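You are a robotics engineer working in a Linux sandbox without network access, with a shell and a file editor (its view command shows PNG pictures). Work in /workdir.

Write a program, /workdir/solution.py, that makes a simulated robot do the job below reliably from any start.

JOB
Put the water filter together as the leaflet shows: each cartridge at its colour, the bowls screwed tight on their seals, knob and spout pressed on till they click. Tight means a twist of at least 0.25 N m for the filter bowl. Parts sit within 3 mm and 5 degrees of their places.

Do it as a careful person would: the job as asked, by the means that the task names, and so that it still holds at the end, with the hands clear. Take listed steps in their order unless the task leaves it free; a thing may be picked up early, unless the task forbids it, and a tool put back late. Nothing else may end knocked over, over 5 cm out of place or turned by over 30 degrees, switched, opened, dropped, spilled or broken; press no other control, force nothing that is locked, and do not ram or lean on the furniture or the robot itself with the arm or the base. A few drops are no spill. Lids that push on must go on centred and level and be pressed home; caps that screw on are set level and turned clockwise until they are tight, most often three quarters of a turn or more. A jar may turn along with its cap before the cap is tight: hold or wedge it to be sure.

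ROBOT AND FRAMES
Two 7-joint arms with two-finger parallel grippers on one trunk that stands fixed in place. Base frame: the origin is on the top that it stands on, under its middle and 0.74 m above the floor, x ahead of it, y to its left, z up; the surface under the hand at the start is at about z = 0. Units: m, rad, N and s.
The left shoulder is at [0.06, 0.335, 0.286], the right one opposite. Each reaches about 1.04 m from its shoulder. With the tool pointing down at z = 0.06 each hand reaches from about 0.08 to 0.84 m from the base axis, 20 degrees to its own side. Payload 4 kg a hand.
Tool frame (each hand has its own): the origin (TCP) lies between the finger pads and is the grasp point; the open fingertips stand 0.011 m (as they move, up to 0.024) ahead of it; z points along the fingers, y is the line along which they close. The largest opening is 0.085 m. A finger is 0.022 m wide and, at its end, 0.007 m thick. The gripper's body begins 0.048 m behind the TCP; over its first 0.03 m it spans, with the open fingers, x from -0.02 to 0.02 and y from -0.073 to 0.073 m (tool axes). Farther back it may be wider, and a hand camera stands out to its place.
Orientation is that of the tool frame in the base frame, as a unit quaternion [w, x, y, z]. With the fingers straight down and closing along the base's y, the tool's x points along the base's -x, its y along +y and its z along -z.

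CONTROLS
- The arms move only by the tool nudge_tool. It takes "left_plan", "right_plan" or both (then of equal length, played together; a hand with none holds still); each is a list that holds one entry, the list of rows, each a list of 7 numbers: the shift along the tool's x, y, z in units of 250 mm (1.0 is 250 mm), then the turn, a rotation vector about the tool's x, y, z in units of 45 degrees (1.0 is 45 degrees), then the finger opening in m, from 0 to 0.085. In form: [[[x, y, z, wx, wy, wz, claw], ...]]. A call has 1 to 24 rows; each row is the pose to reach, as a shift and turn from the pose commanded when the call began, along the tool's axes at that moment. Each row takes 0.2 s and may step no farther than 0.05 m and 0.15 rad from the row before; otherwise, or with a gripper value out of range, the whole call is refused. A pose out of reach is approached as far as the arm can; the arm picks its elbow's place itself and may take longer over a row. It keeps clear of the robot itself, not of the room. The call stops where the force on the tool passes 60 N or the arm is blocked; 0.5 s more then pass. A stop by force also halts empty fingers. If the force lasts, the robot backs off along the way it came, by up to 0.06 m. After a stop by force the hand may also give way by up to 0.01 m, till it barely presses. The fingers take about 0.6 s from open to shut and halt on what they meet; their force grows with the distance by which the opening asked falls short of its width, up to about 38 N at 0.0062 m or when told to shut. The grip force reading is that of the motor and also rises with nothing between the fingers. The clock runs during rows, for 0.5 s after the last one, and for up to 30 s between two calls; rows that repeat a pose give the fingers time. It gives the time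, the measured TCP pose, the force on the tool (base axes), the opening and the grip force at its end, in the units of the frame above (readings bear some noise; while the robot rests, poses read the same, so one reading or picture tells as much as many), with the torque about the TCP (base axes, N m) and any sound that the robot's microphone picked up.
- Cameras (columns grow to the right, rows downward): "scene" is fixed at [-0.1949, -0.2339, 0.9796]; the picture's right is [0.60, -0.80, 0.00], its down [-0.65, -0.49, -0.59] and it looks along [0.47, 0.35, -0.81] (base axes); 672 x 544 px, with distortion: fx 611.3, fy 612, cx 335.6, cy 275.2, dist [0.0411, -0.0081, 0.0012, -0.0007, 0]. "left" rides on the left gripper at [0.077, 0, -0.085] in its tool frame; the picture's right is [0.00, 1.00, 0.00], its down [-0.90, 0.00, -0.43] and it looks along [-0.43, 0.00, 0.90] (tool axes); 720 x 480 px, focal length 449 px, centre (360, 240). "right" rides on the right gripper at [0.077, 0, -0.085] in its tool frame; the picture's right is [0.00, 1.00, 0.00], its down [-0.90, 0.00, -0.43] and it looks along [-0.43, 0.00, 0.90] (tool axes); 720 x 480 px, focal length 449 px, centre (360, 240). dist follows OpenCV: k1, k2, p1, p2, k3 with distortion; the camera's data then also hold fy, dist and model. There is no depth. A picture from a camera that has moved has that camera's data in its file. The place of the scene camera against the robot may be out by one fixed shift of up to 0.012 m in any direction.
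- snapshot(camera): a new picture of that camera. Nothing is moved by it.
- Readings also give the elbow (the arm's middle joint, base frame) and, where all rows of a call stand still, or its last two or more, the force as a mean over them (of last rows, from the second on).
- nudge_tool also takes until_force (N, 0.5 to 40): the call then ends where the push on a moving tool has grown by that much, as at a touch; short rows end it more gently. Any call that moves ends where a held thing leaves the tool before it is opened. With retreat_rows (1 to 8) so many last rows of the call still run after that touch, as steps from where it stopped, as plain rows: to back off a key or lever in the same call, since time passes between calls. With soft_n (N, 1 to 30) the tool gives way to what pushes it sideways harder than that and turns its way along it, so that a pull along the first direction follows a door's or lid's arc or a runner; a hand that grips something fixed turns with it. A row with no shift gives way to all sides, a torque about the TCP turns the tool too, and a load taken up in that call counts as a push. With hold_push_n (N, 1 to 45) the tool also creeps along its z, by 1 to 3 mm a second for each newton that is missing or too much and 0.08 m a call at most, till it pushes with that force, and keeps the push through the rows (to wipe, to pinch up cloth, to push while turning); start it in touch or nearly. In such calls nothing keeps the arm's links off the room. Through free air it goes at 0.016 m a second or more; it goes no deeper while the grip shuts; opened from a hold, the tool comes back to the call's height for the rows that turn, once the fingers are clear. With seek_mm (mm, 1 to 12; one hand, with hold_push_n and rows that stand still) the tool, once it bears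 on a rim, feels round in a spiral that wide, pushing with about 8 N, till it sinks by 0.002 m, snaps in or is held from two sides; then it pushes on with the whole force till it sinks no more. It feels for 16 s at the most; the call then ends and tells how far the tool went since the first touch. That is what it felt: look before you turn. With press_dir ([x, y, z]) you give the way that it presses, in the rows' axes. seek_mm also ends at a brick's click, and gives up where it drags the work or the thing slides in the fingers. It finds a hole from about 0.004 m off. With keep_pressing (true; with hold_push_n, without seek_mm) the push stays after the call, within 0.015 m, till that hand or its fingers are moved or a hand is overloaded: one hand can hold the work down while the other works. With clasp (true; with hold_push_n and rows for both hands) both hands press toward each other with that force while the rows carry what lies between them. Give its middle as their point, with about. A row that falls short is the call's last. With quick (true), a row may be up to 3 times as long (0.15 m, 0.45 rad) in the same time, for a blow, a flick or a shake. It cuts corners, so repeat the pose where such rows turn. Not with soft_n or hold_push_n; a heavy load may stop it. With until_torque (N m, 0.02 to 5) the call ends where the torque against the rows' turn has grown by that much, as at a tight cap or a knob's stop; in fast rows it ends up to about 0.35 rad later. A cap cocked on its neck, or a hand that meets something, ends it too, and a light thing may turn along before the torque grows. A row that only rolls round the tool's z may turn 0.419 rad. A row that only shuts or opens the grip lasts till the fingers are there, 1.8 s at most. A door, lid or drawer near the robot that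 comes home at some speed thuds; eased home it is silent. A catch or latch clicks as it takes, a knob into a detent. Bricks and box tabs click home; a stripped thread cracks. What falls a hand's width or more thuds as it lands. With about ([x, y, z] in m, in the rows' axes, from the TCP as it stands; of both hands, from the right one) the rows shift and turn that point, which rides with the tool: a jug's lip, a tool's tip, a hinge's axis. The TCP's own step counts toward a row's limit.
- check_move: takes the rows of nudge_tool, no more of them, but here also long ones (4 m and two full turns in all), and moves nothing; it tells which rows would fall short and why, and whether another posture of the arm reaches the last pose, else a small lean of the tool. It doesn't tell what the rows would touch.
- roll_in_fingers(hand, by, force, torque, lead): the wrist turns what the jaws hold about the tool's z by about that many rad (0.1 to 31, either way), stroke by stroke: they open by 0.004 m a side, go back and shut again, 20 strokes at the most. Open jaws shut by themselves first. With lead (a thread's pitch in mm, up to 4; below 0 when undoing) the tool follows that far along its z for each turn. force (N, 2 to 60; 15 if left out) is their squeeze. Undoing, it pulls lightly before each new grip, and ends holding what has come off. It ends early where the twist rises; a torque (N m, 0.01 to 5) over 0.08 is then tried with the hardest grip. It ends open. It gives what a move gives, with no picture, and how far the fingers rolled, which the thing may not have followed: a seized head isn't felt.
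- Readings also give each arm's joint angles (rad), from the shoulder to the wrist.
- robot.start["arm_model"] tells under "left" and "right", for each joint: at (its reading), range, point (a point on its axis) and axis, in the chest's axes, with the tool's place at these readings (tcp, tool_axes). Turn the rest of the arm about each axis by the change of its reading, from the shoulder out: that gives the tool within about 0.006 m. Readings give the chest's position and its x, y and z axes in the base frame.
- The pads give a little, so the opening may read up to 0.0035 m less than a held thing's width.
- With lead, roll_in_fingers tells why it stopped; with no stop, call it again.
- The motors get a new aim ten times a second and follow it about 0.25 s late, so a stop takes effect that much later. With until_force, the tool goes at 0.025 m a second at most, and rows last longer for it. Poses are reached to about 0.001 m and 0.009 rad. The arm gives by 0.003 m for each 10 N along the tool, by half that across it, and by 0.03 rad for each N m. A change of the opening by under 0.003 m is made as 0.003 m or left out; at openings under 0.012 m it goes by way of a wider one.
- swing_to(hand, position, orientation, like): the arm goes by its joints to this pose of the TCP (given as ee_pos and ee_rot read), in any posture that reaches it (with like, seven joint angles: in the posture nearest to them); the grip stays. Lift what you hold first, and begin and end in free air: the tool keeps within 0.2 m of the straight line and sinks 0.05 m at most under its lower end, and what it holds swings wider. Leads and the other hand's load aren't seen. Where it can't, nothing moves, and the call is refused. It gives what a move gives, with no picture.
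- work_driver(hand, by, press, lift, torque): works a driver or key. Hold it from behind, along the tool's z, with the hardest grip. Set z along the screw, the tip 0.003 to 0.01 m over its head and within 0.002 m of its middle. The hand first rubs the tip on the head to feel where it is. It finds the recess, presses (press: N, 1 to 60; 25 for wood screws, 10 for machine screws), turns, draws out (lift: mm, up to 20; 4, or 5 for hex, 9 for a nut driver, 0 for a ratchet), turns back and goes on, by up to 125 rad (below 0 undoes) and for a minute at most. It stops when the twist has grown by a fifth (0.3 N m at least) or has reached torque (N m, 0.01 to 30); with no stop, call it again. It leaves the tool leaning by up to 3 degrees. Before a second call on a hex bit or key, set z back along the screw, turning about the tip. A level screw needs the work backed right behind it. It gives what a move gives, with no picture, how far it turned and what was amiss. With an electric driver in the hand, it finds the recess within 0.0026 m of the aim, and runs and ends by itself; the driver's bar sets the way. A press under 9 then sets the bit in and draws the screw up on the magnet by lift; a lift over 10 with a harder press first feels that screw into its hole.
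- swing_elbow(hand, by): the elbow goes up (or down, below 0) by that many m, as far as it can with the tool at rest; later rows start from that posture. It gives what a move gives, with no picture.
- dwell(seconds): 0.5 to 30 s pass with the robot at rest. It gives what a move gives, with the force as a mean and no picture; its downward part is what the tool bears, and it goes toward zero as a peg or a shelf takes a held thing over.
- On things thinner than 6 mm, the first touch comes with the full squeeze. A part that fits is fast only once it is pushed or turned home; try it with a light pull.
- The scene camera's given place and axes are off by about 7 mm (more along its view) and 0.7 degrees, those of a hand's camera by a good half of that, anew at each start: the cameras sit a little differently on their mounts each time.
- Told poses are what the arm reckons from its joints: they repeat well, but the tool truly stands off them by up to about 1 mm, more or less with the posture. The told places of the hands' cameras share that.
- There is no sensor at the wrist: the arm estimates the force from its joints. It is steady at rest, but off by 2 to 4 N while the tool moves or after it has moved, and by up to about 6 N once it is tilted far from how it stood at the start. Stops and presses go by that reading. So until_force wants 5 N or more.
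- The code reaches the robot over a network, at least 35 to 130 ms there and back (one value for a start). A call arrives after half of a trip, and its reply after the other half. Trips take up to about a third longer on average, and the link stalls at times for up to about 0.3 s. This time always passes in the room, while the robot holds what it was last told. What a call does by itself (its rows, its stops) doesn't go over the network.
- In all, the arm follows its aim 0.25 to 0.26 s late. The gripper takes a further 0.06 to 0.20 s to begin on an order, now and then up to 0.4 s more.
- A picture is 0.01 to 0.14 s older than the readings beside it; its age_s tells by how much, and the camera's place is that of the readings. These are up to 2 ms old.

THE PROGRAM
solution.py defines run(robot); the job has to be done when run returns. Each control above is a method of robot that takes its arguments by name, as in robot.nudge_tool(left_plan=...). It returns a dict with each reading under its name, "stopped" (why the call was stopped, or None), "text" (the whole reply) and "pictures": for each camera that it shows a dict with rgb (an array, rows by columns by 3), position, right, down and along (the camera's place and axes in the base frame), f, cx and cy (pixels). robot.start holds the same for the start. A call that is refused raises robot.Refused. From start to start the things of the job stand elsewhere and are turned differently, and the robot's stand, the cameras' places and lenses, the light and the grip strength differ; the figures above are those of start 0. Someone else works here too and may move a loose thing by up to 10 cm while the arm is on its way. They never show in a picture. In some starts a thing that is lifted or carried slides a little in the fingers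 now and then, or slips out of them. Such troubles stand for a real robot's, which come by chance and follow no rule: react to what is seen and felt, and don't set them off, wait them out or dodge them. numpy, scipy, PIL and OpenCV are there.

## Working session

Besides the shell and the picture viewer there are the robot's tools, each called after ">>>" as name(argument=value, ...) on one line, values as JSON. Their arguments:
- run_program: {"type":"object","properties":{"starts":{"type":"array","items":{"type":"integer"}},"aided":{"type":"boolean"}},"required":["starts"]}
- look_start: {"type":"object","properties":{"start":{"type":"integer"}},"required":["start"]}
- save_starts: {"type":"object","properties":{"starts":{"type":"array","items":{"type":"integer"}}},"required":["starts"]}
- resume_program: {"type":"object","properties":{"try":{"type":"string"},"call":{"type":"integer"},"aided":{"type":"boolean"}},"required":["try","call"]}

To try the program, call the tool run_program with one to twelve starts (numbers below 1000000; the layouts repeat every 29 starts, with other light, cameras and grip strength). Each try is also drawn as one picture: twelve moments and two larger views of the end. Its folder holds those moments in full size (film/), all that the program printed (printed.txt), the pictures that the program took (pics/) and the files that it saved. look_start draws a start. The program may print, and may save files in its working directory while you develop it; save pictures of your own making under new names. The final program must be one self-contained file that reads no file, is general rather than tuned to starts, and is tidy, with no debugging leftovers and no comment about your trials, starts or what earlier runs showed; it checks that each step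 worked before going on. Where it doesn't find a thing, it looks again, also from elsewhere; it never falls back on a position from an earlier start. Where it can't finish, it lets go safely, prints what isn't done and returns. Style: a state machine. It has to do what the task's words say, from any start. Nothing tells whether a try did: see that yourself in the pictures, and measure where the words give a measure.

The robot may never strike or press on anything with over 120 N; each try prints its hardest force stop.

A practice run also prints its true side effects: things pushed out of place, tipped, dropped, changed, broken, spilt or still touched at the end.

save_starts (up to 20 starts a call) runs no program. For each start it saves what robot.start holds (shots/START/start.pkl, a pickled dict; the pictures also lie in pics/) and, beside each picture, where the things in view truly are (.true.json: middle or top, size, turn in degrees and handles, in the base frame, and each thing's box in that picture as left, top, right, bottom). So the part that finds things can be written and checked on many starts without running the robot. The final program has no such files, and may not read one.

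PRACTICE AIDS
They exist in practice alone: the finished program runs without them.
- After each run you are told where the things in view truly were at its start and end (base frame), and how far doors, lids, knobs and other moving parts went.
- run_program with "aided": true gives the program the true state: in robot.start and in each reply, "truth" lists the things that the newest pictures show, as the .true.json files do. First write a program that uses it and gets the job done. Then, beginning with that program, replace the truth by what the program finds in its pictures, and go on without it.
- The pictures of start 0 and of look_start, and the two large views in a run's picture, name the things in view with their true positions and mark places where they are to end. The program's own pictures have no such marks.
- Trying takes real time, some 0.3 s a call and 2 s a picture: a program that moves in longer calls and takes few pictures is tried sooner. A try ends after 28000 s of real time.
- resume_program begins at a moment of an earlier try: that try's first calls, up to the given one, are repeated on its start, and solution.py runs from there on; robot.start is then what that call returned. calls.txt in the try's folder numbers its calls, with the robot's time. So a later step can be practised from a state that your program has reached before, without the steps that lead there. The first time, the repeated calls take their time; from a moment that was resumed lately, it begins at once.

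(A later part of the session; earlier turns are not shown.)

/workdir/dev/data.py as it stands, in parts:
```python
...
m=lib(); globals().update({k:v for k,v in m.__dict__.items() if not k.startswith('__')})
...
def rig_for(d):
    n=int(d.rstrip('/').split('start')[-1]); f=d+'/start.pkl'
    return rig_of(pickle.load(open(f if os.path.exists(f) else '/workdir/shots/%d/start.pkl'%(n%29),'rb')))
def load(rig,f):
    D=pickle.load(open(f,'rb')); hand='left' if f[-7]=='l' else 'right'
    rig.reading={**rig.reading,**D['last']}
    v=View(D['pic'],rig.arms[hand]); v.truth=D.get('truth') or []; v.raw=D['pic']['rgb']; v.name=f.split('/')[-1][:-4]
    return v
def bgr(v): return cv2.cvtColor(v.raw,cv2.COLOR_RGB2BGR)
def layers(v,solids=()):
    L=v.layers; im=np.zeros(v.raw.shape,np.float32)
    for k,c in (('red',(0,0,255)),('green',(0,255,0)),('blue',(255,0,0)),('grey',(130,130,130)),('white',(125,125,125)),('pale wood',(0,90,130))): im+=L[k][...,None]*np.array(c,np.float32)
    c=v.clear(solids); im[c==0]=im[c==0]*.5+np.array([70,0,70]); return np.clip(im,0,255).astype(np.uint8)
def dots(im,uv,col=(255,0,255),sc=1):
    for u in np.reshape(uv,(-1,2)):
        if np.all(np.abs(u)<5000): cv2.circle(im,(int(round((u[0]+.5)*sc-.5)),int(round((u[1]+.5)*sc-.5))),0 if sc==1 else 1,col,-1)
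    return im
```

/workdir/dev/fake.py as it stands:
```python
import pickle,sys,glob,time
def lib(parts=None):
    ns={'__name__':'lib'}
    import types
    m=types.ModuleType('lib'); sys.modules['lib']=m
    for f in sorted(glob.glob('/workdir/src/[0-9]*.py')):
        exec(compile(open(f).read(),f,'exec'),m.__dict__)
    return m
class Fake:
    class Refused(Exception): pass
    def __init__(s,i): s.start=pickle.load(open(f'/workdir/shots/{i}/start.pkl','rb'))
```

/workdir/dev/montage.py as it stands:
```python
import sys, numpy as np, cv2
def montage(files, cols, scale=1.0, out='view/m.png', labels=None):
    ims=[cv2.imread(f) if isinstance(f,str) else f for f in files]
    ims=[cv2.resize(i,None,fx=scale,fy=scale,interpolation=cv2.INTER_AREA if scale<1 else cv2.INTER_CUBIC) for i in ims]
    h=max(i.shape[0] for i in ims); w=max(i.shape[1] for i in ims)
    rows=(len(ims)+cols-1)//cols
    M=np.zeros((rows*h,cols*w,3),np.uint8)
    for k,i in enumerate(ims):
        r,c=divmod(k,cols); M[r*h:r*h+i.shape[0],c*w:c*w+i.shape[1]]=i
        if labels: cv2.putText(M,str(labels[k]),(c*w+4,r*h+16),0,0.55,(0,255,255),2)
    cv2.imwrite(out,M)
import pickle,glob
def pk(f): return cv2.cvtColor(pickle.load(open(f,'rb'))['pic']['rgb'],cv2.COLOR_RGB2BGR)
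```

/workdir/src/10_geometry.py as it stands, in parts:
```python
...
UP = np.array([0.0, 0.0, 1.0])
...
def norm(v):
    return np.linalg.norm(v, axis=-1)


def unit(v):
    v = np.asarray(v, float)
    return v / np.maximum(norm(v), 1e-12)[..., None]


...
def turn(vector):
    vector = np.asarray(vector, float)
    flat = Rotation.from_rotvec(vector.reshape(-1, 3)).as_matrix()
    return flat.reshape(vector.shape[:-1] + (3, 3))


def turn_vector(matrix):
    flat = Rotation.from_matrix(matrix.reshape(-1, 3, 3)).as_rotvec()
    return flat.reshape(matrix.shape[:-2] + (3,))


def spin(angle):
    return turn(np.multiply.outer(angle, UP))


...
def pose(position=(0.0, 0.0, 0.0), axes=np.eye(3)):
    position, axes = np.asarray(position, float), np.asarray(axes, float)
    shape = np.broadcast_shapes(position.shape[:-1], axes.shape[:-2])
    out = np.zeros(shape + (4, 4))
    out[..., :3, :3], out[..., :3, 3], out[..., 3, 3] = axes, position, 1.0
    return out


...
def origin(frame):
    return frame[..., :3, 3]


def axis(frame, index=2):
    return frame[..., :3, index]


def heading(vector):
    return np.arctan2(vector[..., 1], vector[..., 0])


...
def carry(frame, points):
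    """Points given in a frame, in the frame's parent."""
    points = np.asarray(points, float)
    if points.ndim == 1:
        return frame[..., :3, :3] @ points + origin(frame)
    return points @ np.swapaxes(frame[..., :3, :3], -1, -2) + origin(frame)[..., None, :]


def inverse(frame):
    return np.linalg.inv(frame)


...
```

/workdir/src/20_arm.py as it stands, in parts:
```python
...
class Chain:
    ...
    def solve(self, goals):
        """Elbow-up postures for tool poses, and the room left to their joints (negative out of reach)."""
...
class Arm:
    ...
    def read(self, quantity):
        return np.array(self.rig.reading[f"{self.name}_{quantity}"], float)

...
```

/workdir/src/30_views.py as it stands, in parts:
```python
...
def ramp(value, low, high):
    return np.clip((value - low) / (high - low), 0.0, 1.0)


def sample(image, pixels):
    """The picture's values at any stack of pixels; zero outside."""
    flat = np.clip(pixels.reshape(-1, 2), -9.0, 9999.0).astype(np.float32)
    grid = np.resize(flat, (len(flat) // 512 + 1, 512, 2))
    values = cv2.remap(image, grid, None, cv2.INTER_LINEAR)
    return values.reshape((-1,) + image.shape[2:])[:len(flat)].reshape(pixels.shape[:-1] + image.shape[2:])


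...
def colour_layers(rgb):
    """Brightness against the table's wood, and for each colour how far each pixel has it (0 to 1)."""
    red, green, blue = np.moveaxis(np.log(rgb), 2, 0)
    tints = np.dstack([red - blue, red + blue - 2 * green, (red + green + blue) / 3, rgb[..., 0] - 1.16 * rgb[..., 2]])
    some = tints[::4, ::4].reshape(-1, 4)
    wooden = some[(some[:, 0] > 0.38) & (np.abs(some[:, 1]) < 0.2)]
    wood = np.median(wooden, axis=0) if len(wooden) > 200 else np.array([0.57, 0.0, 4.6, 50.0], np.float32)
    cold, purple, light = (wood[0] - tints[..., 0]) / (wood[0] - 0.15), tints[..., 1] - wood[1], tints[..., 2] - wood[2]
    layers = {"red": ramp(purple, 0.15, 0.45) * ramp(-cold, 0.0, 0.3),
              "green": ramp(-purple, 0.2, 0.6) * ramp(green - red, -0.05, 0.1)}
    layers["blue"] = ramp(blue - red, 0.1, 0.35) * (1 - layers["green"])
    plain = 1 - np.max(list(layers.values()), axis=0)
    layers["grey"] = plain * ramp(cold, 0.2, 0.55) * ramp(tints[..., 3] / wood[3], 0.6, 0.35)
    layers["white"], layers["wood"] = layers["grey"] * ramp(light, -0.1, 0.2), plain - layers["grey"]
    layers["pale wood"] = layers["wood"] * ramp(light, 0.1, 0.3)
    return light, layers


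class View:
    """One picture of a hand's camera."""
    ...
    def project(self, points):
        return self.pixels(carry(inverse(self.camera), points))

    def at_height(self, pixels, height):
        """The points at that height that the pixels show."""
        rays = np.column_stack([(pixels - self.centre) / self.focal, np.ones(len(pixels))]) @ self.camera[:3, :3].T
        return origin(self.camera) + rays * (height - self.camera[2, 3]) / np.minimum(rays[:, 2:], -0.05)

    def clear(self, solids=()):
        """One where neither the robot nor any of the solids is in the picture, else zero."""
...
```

View /workdir/view/m.png

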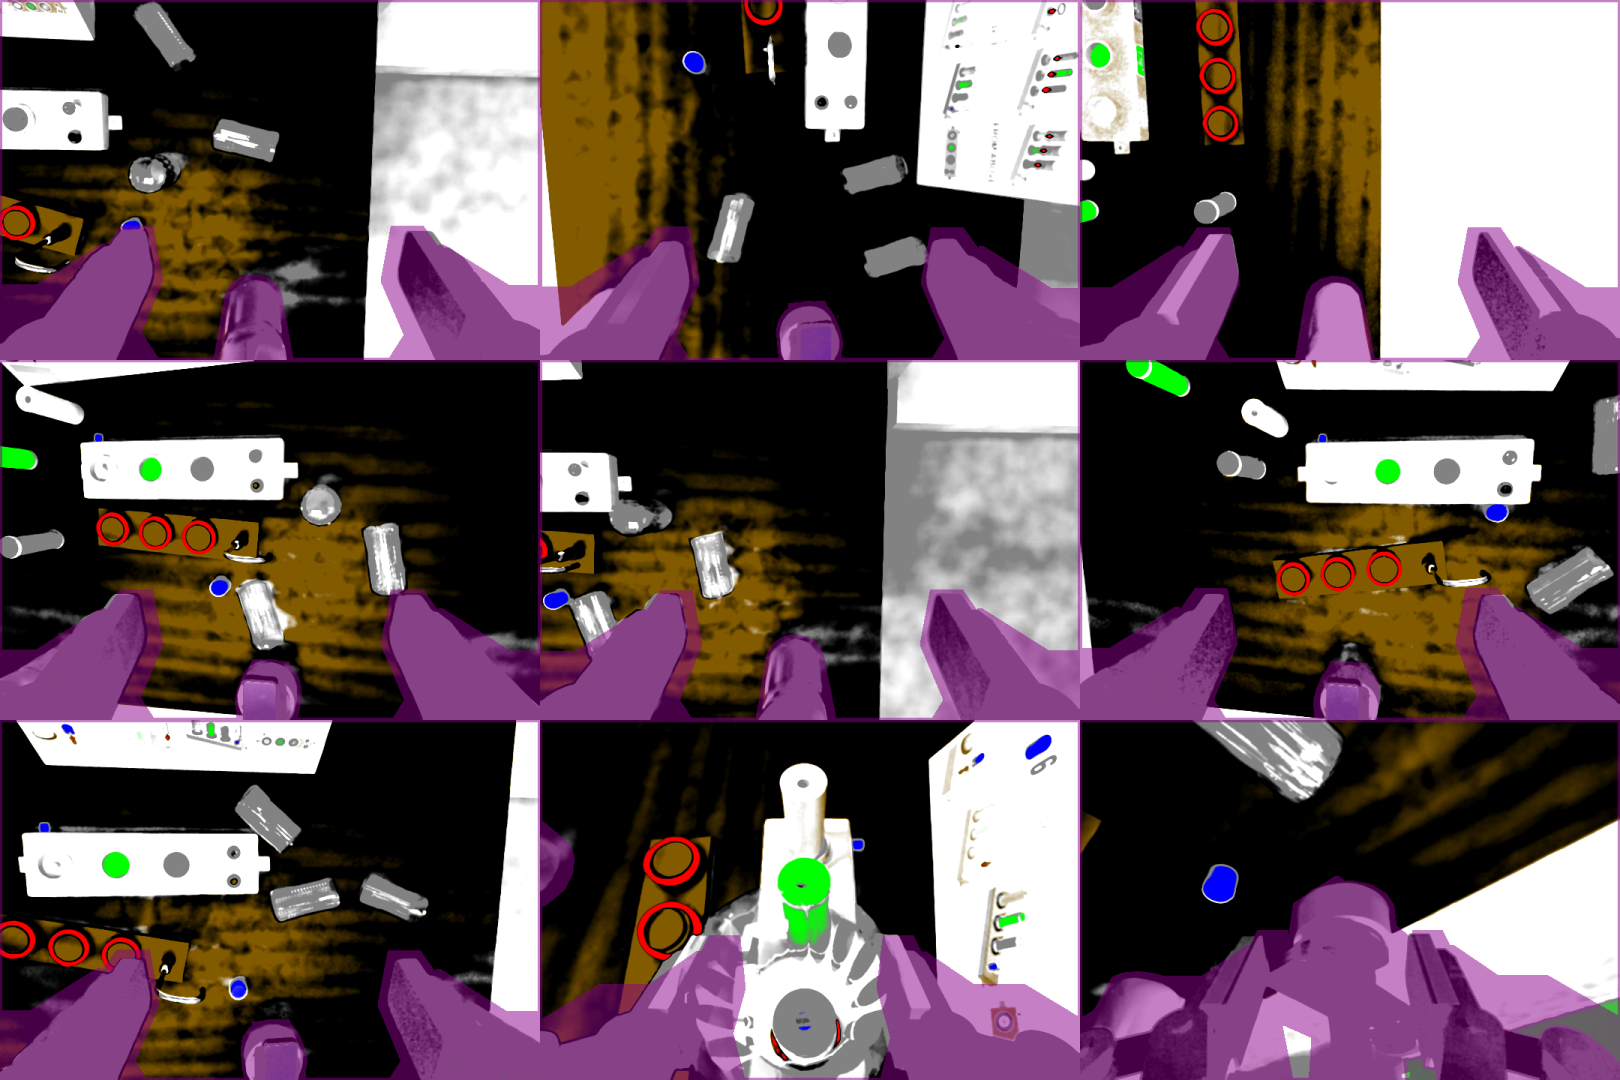

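```bash
cd /workdir; python - <<'E'
s=open('/workdir/src/30_views.py').read()
a=s.index("    tints = np.dstack([red - blue"); b=s.index("    layers = {\"red\"")
s=s[:a]+'''    tints = np.dstack([red - blue, red + blue - 2 * green, (red + green + blue) / 3])
    wooden = (tints[::4, ::4, 0] > 0.38) & (np.abs(tints[::4, ::4, 1]) < 0.2)
    wood = np.median(tints[::4, ::4][wooden], axis=0) if wooden.sum() > 200 else np.float32([0.57, 0.0, 4.6])
    neutral = float(np.clip(wood[0] - 0.4, 0.1, 0.3))
    cold, purple, light = (wood[0] - tints[..., 0]) / (wood[0] - neutral), *np.moveaxis(tints[..., 1:] - wood[1:], 2, 0)
    pigment = (1 - cold) * np.exp(light)
'''+s[b:]
s=s.replace('''ramp(tints[..., 3] / wood[3], 0.6, 0.35)''','''ramp(pigment, 0.6, 0.35)''')
open('/workdir/src/30_views.py','w').write(s)
E
cat > src/32_outlines.py <<'E'
# ---------------------------------------------------------------- outlines
# An outline, seen from eyes (k, 1, 3) given in its own frame, returns its points, their outward directions and the
# stretch of outline that each stands for, which is nil where the point is hidden.

class Turned:
    """A body turned about z. Its profile lists (radius, height) with the material on the left."""

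    def __init__(self, profile, count=40, creases=(), only=None, place=(0.0, 0.0, 0.0)):
        self.profile, self.place = np.array(profile, float), np.array(place, float)
        steps = np.diff(self.profile, axis=0)
        self.normals = unit(steps[:, ::-1] * [1, -1])
        self.radial = axis(spin((np.arange(count) + 0.5) * 2 * np.pi / count), 0)
        convex = np.sum(self.normals[:-1] * steps[1:], axis=1) < 0
        self.rims = [(i + 1, convex[i], i + 1 in creases) for i in range(len(convex)) if only is None or i + 1 in only]
        counts = np.round(norm(steps) / self.profile[:, 0].max() * count / 8).astype(int)
        self.walls = [(i, n) for i, n in enumerate(counts) if n and abs(self.normals[i, 0]) > 0.5 and only is None]

    def __call__(self, eyes):
        eyes, pieces = eyes - self.place, []
        for i, convex, crease in self.rims:
            points = self.profile[i, 0] * self.radial + self.profile[i, 1] * UP
            faces = [across * self.radial + upward * UP for across, upward in self.normals[i - 1:i + 1]]
            first, second = (np.sum(face * (eyes - points), axis=-1) > 0 for face in faces)
            shown = (first ^ second) & convex | first & second & crease
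            stretch = np.cross(UP, self.radial) * 2 * np.pi * self.profile[i, 0] / len(points)
            pieces.append((points, sum(faces), stretch * shown[..., None]))
        for i, count in self.walls:
            step, (across, upward) = (self.profile[i + 1] - self.profile[i]) / count, self.normals[i]
            radii, heights = (self.profile[i] + np.outer(np.arange(count) + 0.5, step)).T[..., None]
            cosine = (self.profile[i] @ self.normals[i] - upward * eyes[..., 2]) / (across * norm(eyes[..., :2]) + 1e-12)
            for side in (-1, 1):
                angle = heading(eyes) + side * np.arccos(np.clip(cosine, -1, 1))
                radial = np.stack([np.cos(angle), np.sin(angle), 0 * angle], axis=-1)
                stretch = (step[0] * radial + step[1] * UP) * (np.abs(cosine) < 1)[..., None]
                pieces.append((radii * radial + heights * UP, radial * across, stretch))
        points, outward, stretch = joined(pieces)
        return points + self.place, outward, stretch


class Tube:
    """A bent tube along a line of points."""

    def __init__(self, line, radius):
        self.middles, self.steps, self.radius = (line[1:] + line[:-1]) / 2, np.diff(line, axis=0), radius

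    def __call__(self, eyes):
        across = unit(np.cross(self.steps, self.middles - eyes))
        return joined([(self.middles + side * self.radius * across, side * across, self.steps) for side in (-1, 1)])


class Border:
    """The straight edges of a flat face, given by its corners."""

    def __init__(self, corners, spacing=0.012, sides=None):
        corners, pieces = np.array(corners, float), []
        for i in range(len(corners)) if sides is None else sides:
            edge = corners[(i + 1) % len(corners)] - corners[i]
            count = math.ceil(norm(edge) / spacing)
            points = corners[i] + np.outer((np.arange(count) + 0.5) / count, edge)
            pieces.append((points[None], corners[i] + edge / 2 - corners.mean(axis=0), edge / count))
        self.piece = joined(pieces)

    def __call__(self, eyes):
        return joined([(self.piece[0] + 0 * eyes, *self.piece[1:])])


def joined(pieces):
    return tuple(np.concatenate(arrays, axis=1) for arrays in zip(*(np.broadcast_arrays(*piece) for piece in pieces)))


def cylinder(radius, length, count=40, **options):
    return Turned([(0.0, 0.0), (radius, 0.0), (radius, length), (0.0, length)], count, **options)


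def rectangle(low, high, height, **options):
    return Border([(low[0], low[1], height), (high[0], low[1], height), (high[0], high[1], height),
                   (low[0], high[1], height)], **options)


def trace(view, outlines, frames):
    """Outlines at frames (k, 4, 4) in a view: their points, and those points' pixels, normals and lengths."""
    relative = inverse(view.camera) @ frames
    points, outward, stretch = joined([outline(origin(inverse(relative))[:, None]) for outline in outlines])
    seen, rotation = carry(relative, points), np.swapaxes(relative[:, :3, :3], 1, 2)
    plane = np.cross(stretch @ rotation, seen)
    plane *= np.sign(np.sum(plane * (outward @ rotation), axis=-1))[..., None]
    lengths = norm(plane[..., :2]) * view.focal / np.maximum(seen[..., 2], 0.005) ** 2 * (seen[..., 2] > 0.02)
    return points, view.pixels(seen), unit(plane[..., :2]), lengths


def contrast(view, clear, layer, outlines, frames, gap):
    """How much of each outline has the colour inside and not outside, and how much of it is in sight, as shares."""
    _, pixels, normals, lengths = trace(view, outlines, frames)
    step = normals * np.maximum(gap * view.focal / norm(origin(frames) - origin(view.camera)), 1.5)[:, None, None]
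    shown = lengths * sample(clear, pixels + step) / np.maximum(lengths.sum(axis=1, keepdims=True), 1e-9)
    match = sample(view.layers[layer], pixels - step) * (1 - sample(view.layers[layer], pixels + step))
    return (shown * match).sum(axis=1), shown.sum(axis=1)


def edges(view, clear, layer, outlines, frame, reach):
    """The picture's edges within reach (pixels) of an outline: those of a colour's layer, or without one, any."""
    points, pixels, normals, lengths = (item[0] for item in trace(view, outlines, frame[None]))
    shown = (lengths > 0.05) & (sample(clear, pixels) > 0.99)
    points, pixels, normals, lengths = points[shown], pixels[shown], normals[shown], lengths[shown]
    offsets = np.arange(-reach - 1.0, reach + 1.25, 0.5)
    beside = np.multiply.outer([-1.0, 0.0, 1.0], normals[:, ::-1] * [1, -1])
    places = (pixels + beside)[:, :, None] + offsets[:, None] * normals[:, None]
    lines = sample(view.layers[layer] if layer else view.rgb, places).mean(axis=0)
    drop = lines[:, :-2] - lines[:, 2:]
    strength = drop / 0.06 if layer else norm(drop) / (1.5 + 0.035 * lines[:, 1:-1].mean(axis=2))
    before, here, after = strength[:, :-2], strength[:, 1:-1], strength[:, 2:]
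    merit = np.where((here >= before) & (here > after) & (here > 1), here / (1 + (offsets[2:-2] / reach) ** 2), 0.0)
    best = (np.arange(len(points)), merit.argmax(axis=1))
    between_samples = 0.25 * (before - after)[best] / np.minimum((before - 2 * here + after)[best], -1e-6)
    found = pixels + (offsets[2:-2][best[1]] + np.clip(between_samples, -0.25, 0.25))[:, None] * normals
    return points, found, normals, np.minimum(lengths, 6.0) / 6.0, merit[best] > 0


def moved(frame, change):
    """The frame shifted and turned by six numbers along its own axes."""
    return frame @ pose(change[:3], turn(change[3:]))


def fit(views, outlines, frame, play, stages, solids=(), calibrate=False):
    """Lays outlines on the edges of views. Play says how far the frame may be off along and about its own axes.

    Each stage names a layer (or None) and a reach in metres. Returns the frame and the share of the outline in
    sight that lies on an edge. With calibrate, the way the camera sits on its mount is fitted as well.
    """
    arm, clears = views[0].arm, [view.clear(solids) for view in views]
    play = np.append(play, [0.006] * 3 + [0.01] * 3 if calibrate else [0.0] * 6)
    basis, lens, state, share = np.diag(play)[:, play > 0], arm.lens, np.zeros(np.count_nonzero(play)), 0.0

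    def placed(values):
        change = basis @ values
        arm.lens = moved(lens, change[6:])
        return moved(frame, change[:6])

    def misses(values):
        current = placed(values)
        return np.concatenate([np.sum((view.project(carry(current, points)) - found) * normals, axis=1)
                               for view, (points, found, normals, _, _) in zip(views, sightings)])

    for layer, reach in stages:
        current = placed(state)
        spans = [max(reach * view.focal / norm(origin(current) - origin(view.camera)), 2.0) for view in views]
        sightings = [edges(view, clear, layer, outlines, current, span) for view, clear, span in zip(views, clears, spans)]
        weights, hits = (np.concatenate([sighting[i] for sighting in sightings]) for i in (3, 4))
        if hits.sum() < 8:
            return placed(0 * state), 0.0
        scale = np.repeat(spans, [len(sighting[0]) for sighting in sightings]) / 4
        for _ in range(5):
            miss = misses(state)
            slopes = np.column_stack([misses(state + 1e-3 * step) - miss for step in np.eye(len(state))]) / 1e-3
            trust = weights * hits / (scale ** 2 + miss ** 2)
            state = state - np.linalg.solve(slopes.T * trust @ slopes + np.eye(len(state)), slopes.T @ (trust * miss) + state)
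        share = np.sum(weights * hits * (np.abs(misses(state)) < 2.5 * scale)) / weights.sum()
    return placed(state), share

E
cat > dev/v2.py <<'E'
from data import *
d='/workdir/runs/004_start0'; r=rig_for(d)
vs=[load(r,f) for f in sorted(glob.glob(d+'/head_l*.pkl'))]
print([(origin(v.camera).round(2).tolist(),round(np.degrees(heading(axis(v.camera,0))))) for v in vs])
NECKS=(-.088,0,.088)
neck=lambda u:Turned([(0.0222,0.034),(0.0222,0.05),(0.0203,0.05),(0.0203,0.034),(0,0.034)],48,creases=(3,),only=(2,3),place=(u,0,0))
O=[neck(0),neck(.088),neck(-.088),Turned([(.012,.034),(.012,.042),(0,.042)],32,only=(1,),creases=(1,),place=(.175,-.027,0)),Turned([(.0106,.034),(.0106,.056),(0,.056)],32,only=(1,),creases=(1,),place=(.175,.018,0))]
H0=pose([.3949,.2396,0],spin(np.radians(-90)))
t=time.time()
H,q=fit(vs,O,H0,[.005,.005,.001,0,0,.02],[(None,.007),(None,.004),(None,.002),(None,.001),(None,.001)],calibrate=True)
print(time.time()-t,origin(H)*1000,np.degrees(heading(axis(H,0))),q,origin(vs[0].arm.lens)*1000,turn_vector(vs[0].arm.lens[:3,:3]))
ims=[]
for v in vs[:6]:
    _,px,n,l=trace(v,O,H[None]); im=cv2.resize(bgr(v),None,fx=3,fy=3,interpolation=cv2.INTER_CUBIC); dots(im,px[l>0],sc=3)
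    for u in (0,.13):
        c=(v.project(carry(H,[u,0,.04])[None])[0]*3).astype(int); c=np.clip(c,[220,220],[2160-220,1440-220]); ims.append(im[c[1]-220:c[1]+220,c[0]-220:c[0]+220])
montage(ims,4,0.9,'/workdir/view/m.png')
E
cd dev; python v2.py
```

```text
[([0.28, 0.25, 0.31], 90), ([0.32, 0.3, 0.22], 90), ([0.32, 0.14, 0.22], 90), ([0.4, 0.22, 0.34], 90), ([0.18, 0.27, 0.26], 90), ([0.16, 0.13, 0.25], 90), ([0.41, 0.31, 0.27], 0), ([0.41, 0.36, 0.25], 0), ([0.47, 0.23, 0.33], -80), ([0.41, 0.09, 0.27], -180), ([0.41, -0.07, 0.2], -180)]
0.21536993980407715 [395.22853393 239.2882119    4.88181046] -90.1654451246646 0.3680003339132962 [ 2.47090496  8.20081816 -1.02647281] [ 0.01707672 -0.00816079 -0.00804002]
```

View /workdir/view/m.png

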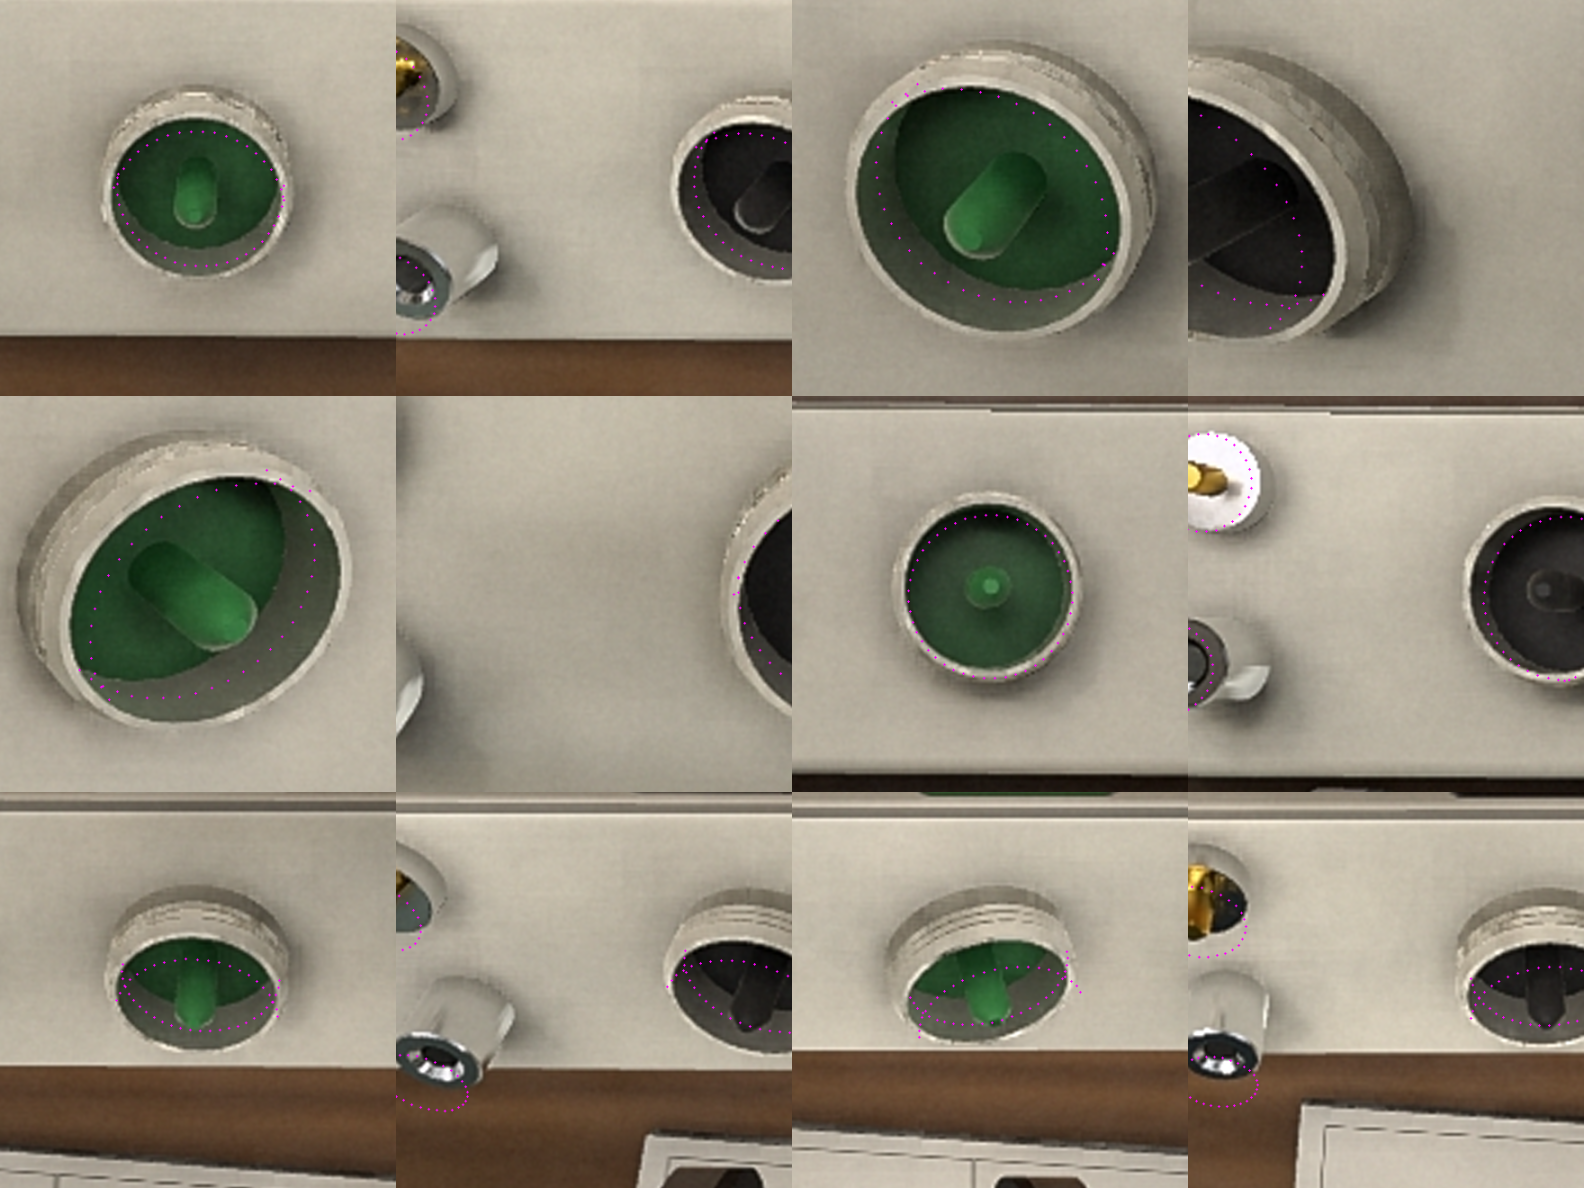

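```bash
cd /workdir; python - <<'E'
s=open('/workdir/src/30_views.py').read()
s=s.replace('''    layers["pale wood"] = layers["wood"] * ramp(light, 0.1, 0.3)
''','''    layers["pale wood"], layers["bright"] = layers["wood"] * ramp(light, 0.1, 0.3), ramp(light, -1.2, 1.2)
''')
open('/workdir/src/30_views.py','w').write(s)
s=open('/workdir/src/32_outlines.py').read()
s=s.replace("def fit(views, outlines, frame, play, stages, solids=(), calibrate=False):","def fit(views, stages, frame, play, solids=(), calibrate=False):")
s=s.replace("Each stage names a layer (or None) and a reach in metres.","Each stage is outlines, a layer (or None) and a reach in m.")
s=s.replace("    for layer, reach in stages:","    for outlines, layer, reach in stages:")
open('/workdir/src/32_outlines.py','w').write(s)
E
cat > dev/v2.py <<'E'
from data import *
d='/workdir/runs/004_start0'; r=rig_for(d)
vs=[load(r,f) for f in sorted(glob.glob(d+'/head_l*.pkl'))]
def mk(rn=.0203,du=.088,st=(.175,-.027,.012,.042),so=(.175,.018,.0106,.056)):
    neck=lambda u,c:Turned([(0.0222,0.05),(rn,0.05),(rn,0.034)],48,creases=c,only=(1,),place=(u,0,0))
    near=[neck(u,()) for u in (-du,0,du)]; full=[neck(u,(1,)) for u in (-du,0,du)]
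    disc=lambda u,v,r,z:Turned([(r,.034),(r,z),(0,z)],32,only=(1,),creases=(1,),place=(u,v,0))
    return near,full,full+[disc(*st),disc(*so)]
near,full,O=mk()
H0=pose([.3949+.004,.2396-.003,0],spin(np.radians(-91)))
ST=[(near,'bright',.012),(near,'bright',.006),(full,'bright',.003),(O,None,.0012),(O,None,.001)]
for sub in (range(11),(0,3,6,9),(3,6,8,9),(0,2,7,10),(3,8,9)):
    vs[0].arm.lens=pose(); t=time.time()
    H,q=fit([vs[i] for i in sub],ST,H0,[.01,.01,.0005,0,0,.03],calibrate=True)
    print(round(time.time()-t,2),(origin(H)*1000).round(2),np.degrees(heading(axis(H,0))).round(2),round(q,2),(origin(vs[0].arm.lens)*1000).round(2),turn_vector(vs[0].arm.lens[:3,:3]).round(4))
vs[0].arm.lens=pose(); H,q=fit(vs,ST,H0,[.01,.01,.0005,0,0,.03],calibrate=True)
for o in O:
    F,q=fit(vs,[([o],None,.001)]*2,H,[.003,.003,.003,0,0,0]); print((origin(inverse(H)@F)*1000).round(2),round(q,2))
ims=[]
for v in vs[::2]:
    _,px,n,l=trace(v,O,H[None]); im=cv2.resize(bgr(v),None,fx=3,fy=3,interpolation=cv2.INTER_CUBIC); dots(im,px[l>0],sc=3)
    for u in (-.04,.15):
        c=(v.project(carry(H,[u,0,.04])[None])[0]*3).astype(int); c=np.clip(c,[260,160],[2160-260,1440-160]); ims.append(im[c[1]-160:c[1]+160,c[0]-260:c[0]+260])
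montage(ims,4,0.75,'/workdir/view/m.png')
E
cd dev; python v2.py
```

```text
0.18 [395.37 239.38  -0.59] -90.09 0.96 [ 0.38  4.33 -4.51] [-0.0031  0.0015 -0.0035]
0.07 [ 3.9520e+02  2.3931e+02 -2.0000e-02] -89.75 0.99 [ 0.19  4.6  -5.33] [-0.0024  0.0025 -0.0096]
0.07 [3.9527e+02 2.3925e+02 1.1000e-01] -89.77 0.99 [ 0.6  4.7 -5.4] [-0.0023  0.001  -0.0099]
0.06 [395.31 239.4   -1.4 ] -89.84 0.98 [-0.31  5.05 -3.75] [ 0.0005  0.0039 -0.0073]
0.05 [3.9527e+02 2.3923e+02 2.1000e-01] -89.64 1.0 [ 0.18  4.34 -5.59] [-0.0037  0.0023 -0.0118]
[-0.03 -0.01 -0.17] 0.99
[0.01 0.01 0.08] 0.99
[0.02 0.   0.27] 0.97
[-0.12  0.02 -0.25] 0.91
[ 0.32 -0.01 -0.33] 0.85
```

View /workdir/view/m.png

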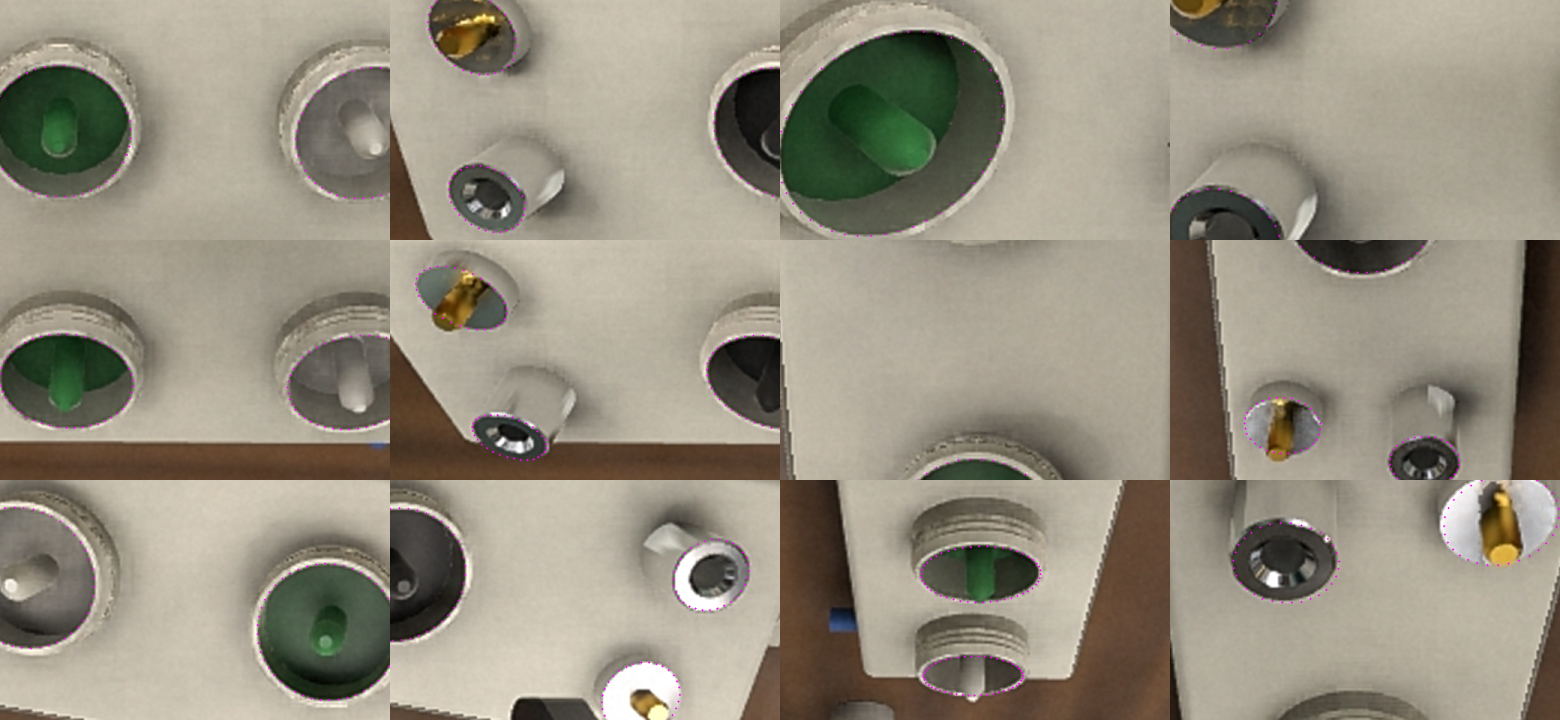

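```bash
cd /workdir/dev; cat > v3.py <<'E'
from data import *
d='/workdir/runs/004_start0'; r=rig_for(d); K=pose([0.0004,0.0044,-0.005],turn([-0.0033,0.0017,-0.0035]))
def rect(v,o,a,b,ra,rb,res=0.00022,grid=0.01):
    s=np.arange(ra[0],ra[1],res); t=np.arange(rb[1],rb[0],-res)
    uv=v.project((np.asarray(o)+s[None,:,None]*np.asarray(a)+t[:,None,None]*np.asarray(b)).reshape(-1,3)).reshape(len(t),len(s),2).astype(np.float32)
    im=cv2.remap(bgr(v),uv[...,0],uv[...,1],cv2.INTER_CUBIC); im=np.clip(im*(130/im.mean()),0,255).astype(np.uint8)
    for x in np.arange(np.ceil(ra[0]/grid),ra[1]/grid):
        for y in np.arange(np.ceil(rb[0]/grid),rb[1]/grid):
            cv2.circle(im,(int(round((x*grid-ra[0])/res)),int(round((rb[1]-y*grid)/res))),2 if (x==0 or y==0) else 1,(255,255,0),-1)
    return im
if __name__=='__main__':
    import json
    T=json.load(open(glob.glob('/workdir/shots/0/pics/*scene.true.json')[0])); T=T if isinstance(T,list) else T['things']
    ims=[]
    for k in range(3):
        D=pickle.load(open('/workdir/runs/003_start0/bowl%d.pkl'%k,'rb')); p=D.get('pic',D)
        v=View(p,r.arms['right']); v.raw=p['rgb']
        c=v.at_height(np.array([[360.,240]]),.028)[0]; bs=[t for t in T if 'bowl' in t['name']]; t=min(bs,key=lambda t:norm(t['centre']-c)); print(origin(v.camera),t['centre'],t['yaw'],t['tilt'])
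        a=axis(spin(np.radians(t['yaw']-90)),0); ims.append(rect(v,t['centre'],a,np.cross(UP,a),(-.07,.07),(-.042,.042)))
    for f in ('004_start0/cart_l16','004_start0/cart_l17','004_start0/spout_r18','004_start0/spout_r19','023_start58/knobA2_r00','021_start58/spoutC_r00'):
        v=load(r,'/workdir/runs/%s.pkl'%f); ims.append(cv2.resize(bgr(v),(637,425))[:382])
    montage(ims,3,0.85,'/workdir/view/m.png')
E
python v3.py
```

```text
[ 0.3392 -0.0608  0.2206] [0.413, -0.061, 0.028] 94.0 90
[ 0.3983 -0.2567  0.2196] [0.447, -0.258, 0.028] 146.0 90
[ 0.1298 -0.091   0.2386] [0.193, -0.097, 0.028] -83.0 90
```

View /workdir/view/m.png

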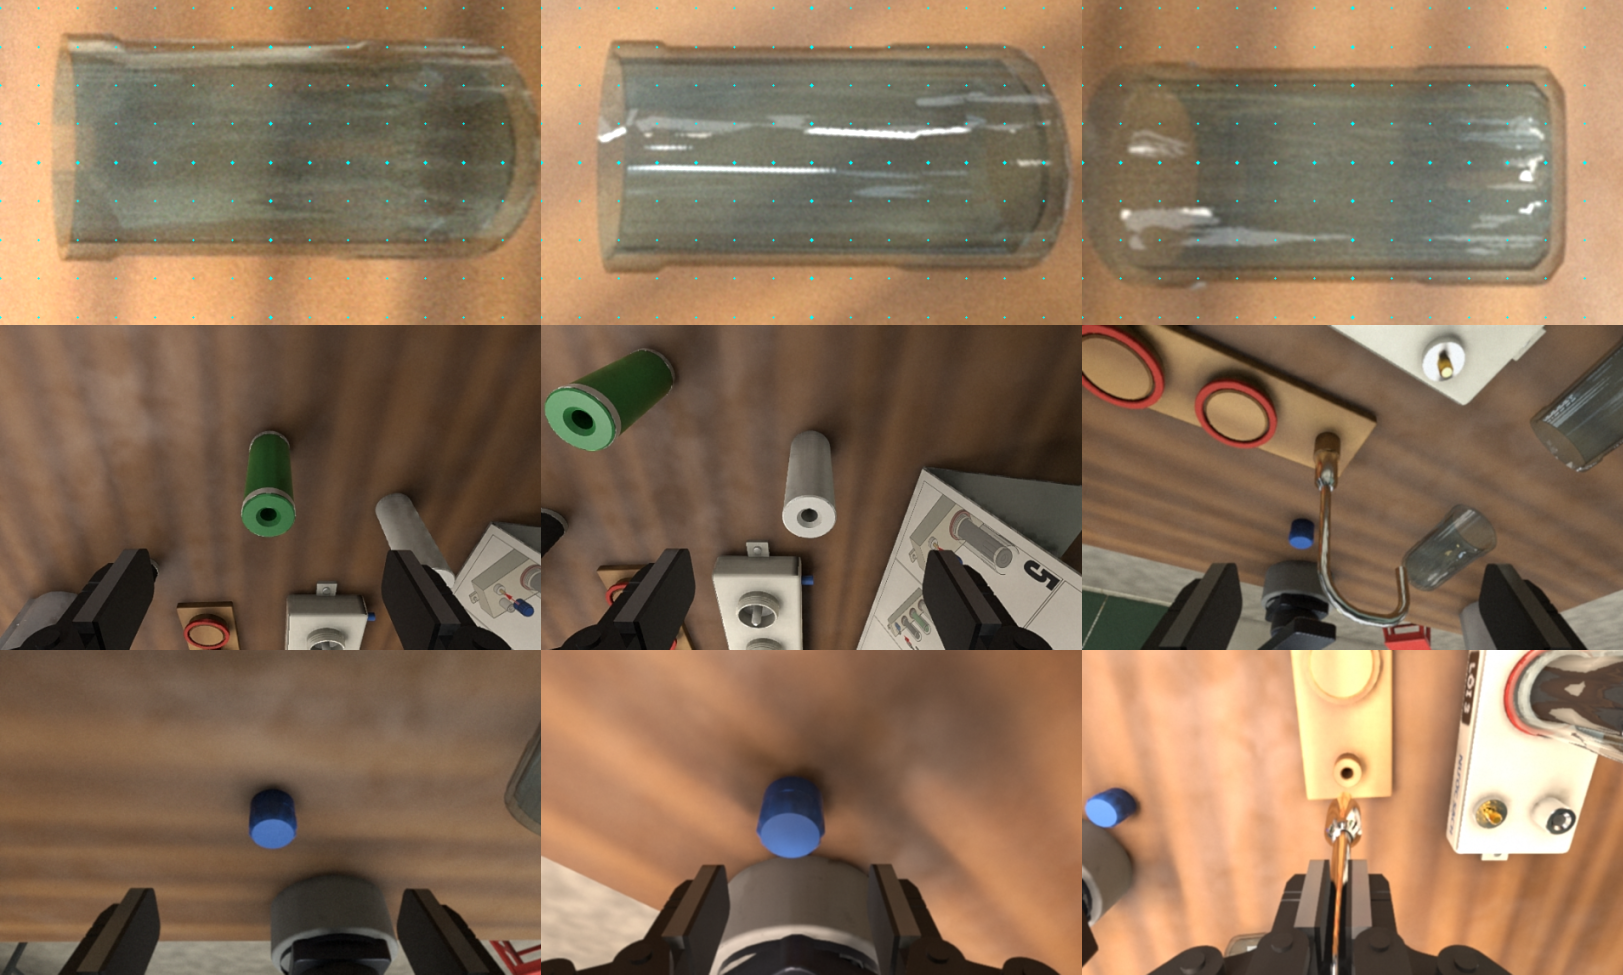

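```bash
cd /workdir; cat dev/x_seal_ok.py dev/x_knob_ok.py | cut -c1-220; python - <<'E'
import json,glob,numpy as np,collections
S=collections.defaultdict(set)
for i in range(29):
  for f in glob.glob('/workdir/shots/%d/pics/*.true.json'%i):
    d=json.load(open(f)); d=d if isinstance(d,list) else d['things']
    for t in d: S[t['name']].add(tuple(t['size']))
print(dict(S))
E
```

```text
def run(robot):
    rig=Rig(robot); L,R=rig.arms['left'],rig.arms['right']
    S=[LEAF,SP,Rod([0.177,0.42,0],[0.177,0.42,0.104],0.02),Block(pose(),[0.34,0,0],[0.445,0.38,0.056])]
    parkx(L,S)
    a=R
    def st(tag):
        r=robot.snapshot(camera='right')
        t=[t for t in r.get('truth',[]) if 'seal' in t['name'] and norm(A(t['centre'])[:2]-origin(a.tool)[:2])<0.045]
        b=[(t['centre'],t['yaw']) for t in r.get('truth',[]) if 'board' in t['name']]
        print('   ',tag,'tcp',(origin(a.tool)*1000).round(1),'w',a.width,a.squeeze,[(x['centre'],x['tilt']) for x in t],b, (rig.reading['stopped'] or '')[:20])
        return t[0] if t else None
    NECK=[[0.395,0.3276],[0.3949,0.2396],[0.3948,0.1515]]
    for s,az,pt,dd,n in [([0.2517,0.1596],0,10,0.010,NECK[2]),([0.2477,0.2394],180,16,0.012,NECK[1]),([0.244,0.319],0,13,0.011,None)]:
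        F0=pose(s+[0.0225],spin(D(az)))
        T=down(s+[0.0225],-90,0)@pose([0,0,-0.0155])
        G=inverse(F0)@T
        a.opening=0.07
        go(a,raised(T,0.04),S); fine(a,T); a.grip(0.063); a.grip(0.055); print(a.width,a.squeeze)
        path=np.array([F0@pose([d,0,z],lean(D(al)))@G for d,al,z in [(0.001,6,0.0013),(0.002,12,0.0022),(0.005,15,0.0022),(0.008,18,0.0022),(dd,20,0.0015)]])
        a.nudge(path); st('cocked'); a.grip(0.068); a.slide(raised(a.tool,0.03)); t=st('up')
        c=t['centre']; tilt=t['tilt']
        hi=A(c)+spin(D(az))@lean(D(tilt))@[-0.0268,0,0]
        W=pose(hi,spin(D(az))@lean(D(pt))@spin(D(-az))@T[:3,:3])@pose([0,0,-0.024+0.002])
        a.opening=0.016
        a.slide(raised(W,0.025)); a.slide(raised(W,0.005)); rep(a,a.slide(W,0.003,until_force=5),'lower'); st('at wall'); a.grip(0); a.slide(raised(W,0.04)); t=st('up')
        if n is None: break
        Fh=pose(t['centre'],spin(D(az))@lean(D(t['tilt']))); H=inverse(Fh)@a.tool
        P=pose(n+[0.058],spin(D(az))@lean(D(6)))@H
        a.slide(raised(a.tool,0.02)); a.slide(raised(P,0.02)); fine(a,P); st('over'); rep(a,a.slide(raised(P,-0.012),0.003,until_force=5),'down'); st('down'); a.grip(0.022); a.slide(raised(P,0.04)); st('placed')
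def run(robot):
    rig=Rig(robot); L,R=rig.arms['left'],rig.arms['right']
    a=R; a.opening=0.05
    a.slide(raised(a.tool,0.08))
    S=[LEAF,SP,Block(pose(),[0.34,0,0],[0.445,0.38,0.056]),Block(pose(),[0.37,0.21,0],[0.42,0.35,0.14]),Rod([0.3948,0.1515,0],[0.3948,0.1515,0.148],0.0285),Rod([.19,-.04,.028],[.19,-.15,.028],.03)]
    st=[0.3676,0.0646]
    a.opening=0.0
    go(a,down(st+[0.13],170),S); snap(a,'knobE'); fine(a,down(st+[0.1],170))
    rep(a,a.slide(down(st+[0.08],170),0.003,until_force=6),'touch'); truth(a,'knob')
    for f in (10,15,20,25,30,35,40,45):
        r=rep(a,a.nudge(np.tile(a.tool,(4,1,1)),hold_push_n=f),'push%d'%f)
        if r.get('heard'): break
    a.slide(raised(a.tool,0.01)); rep(a,a.slide(down(st+[0.08],170),0.003,until_force=6),'touch');
    a.slide(raised(a.tool,0.05)); snap(a,'knobF'); truth(a,'knob')
    a.slide(down([0.32,0.0,0.14],170)); a.slide(down([0.32,0.0,0.035],170)); rep(a,a.slide(down([0.32,0.0,0.01],170),0.003,until_force=6),'table')
    a.slide(down([0.32,0.0,0.14],170))
{'rubber seal': {(0.059, 0.058, 0.005)}, 'white cartridge': {(0.036, 0.034, 0.104)}, 'green cartridge': {(0.036, 0.034, 0.104)}, 'black cartridge': {(0.036, 0.034, 0.104)}, 'filter bowl': {(0.058, 0.057, 0.107)}, 'spout': {(0.017, 0.074, 0.151)}, 'tap knob': {(0.028, 0.028, 0.025)}, 'leaflet': {(0.42, 0.193, 0.265)}, 'parts board': {(0.3, 0.072, 0.032)}}
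```

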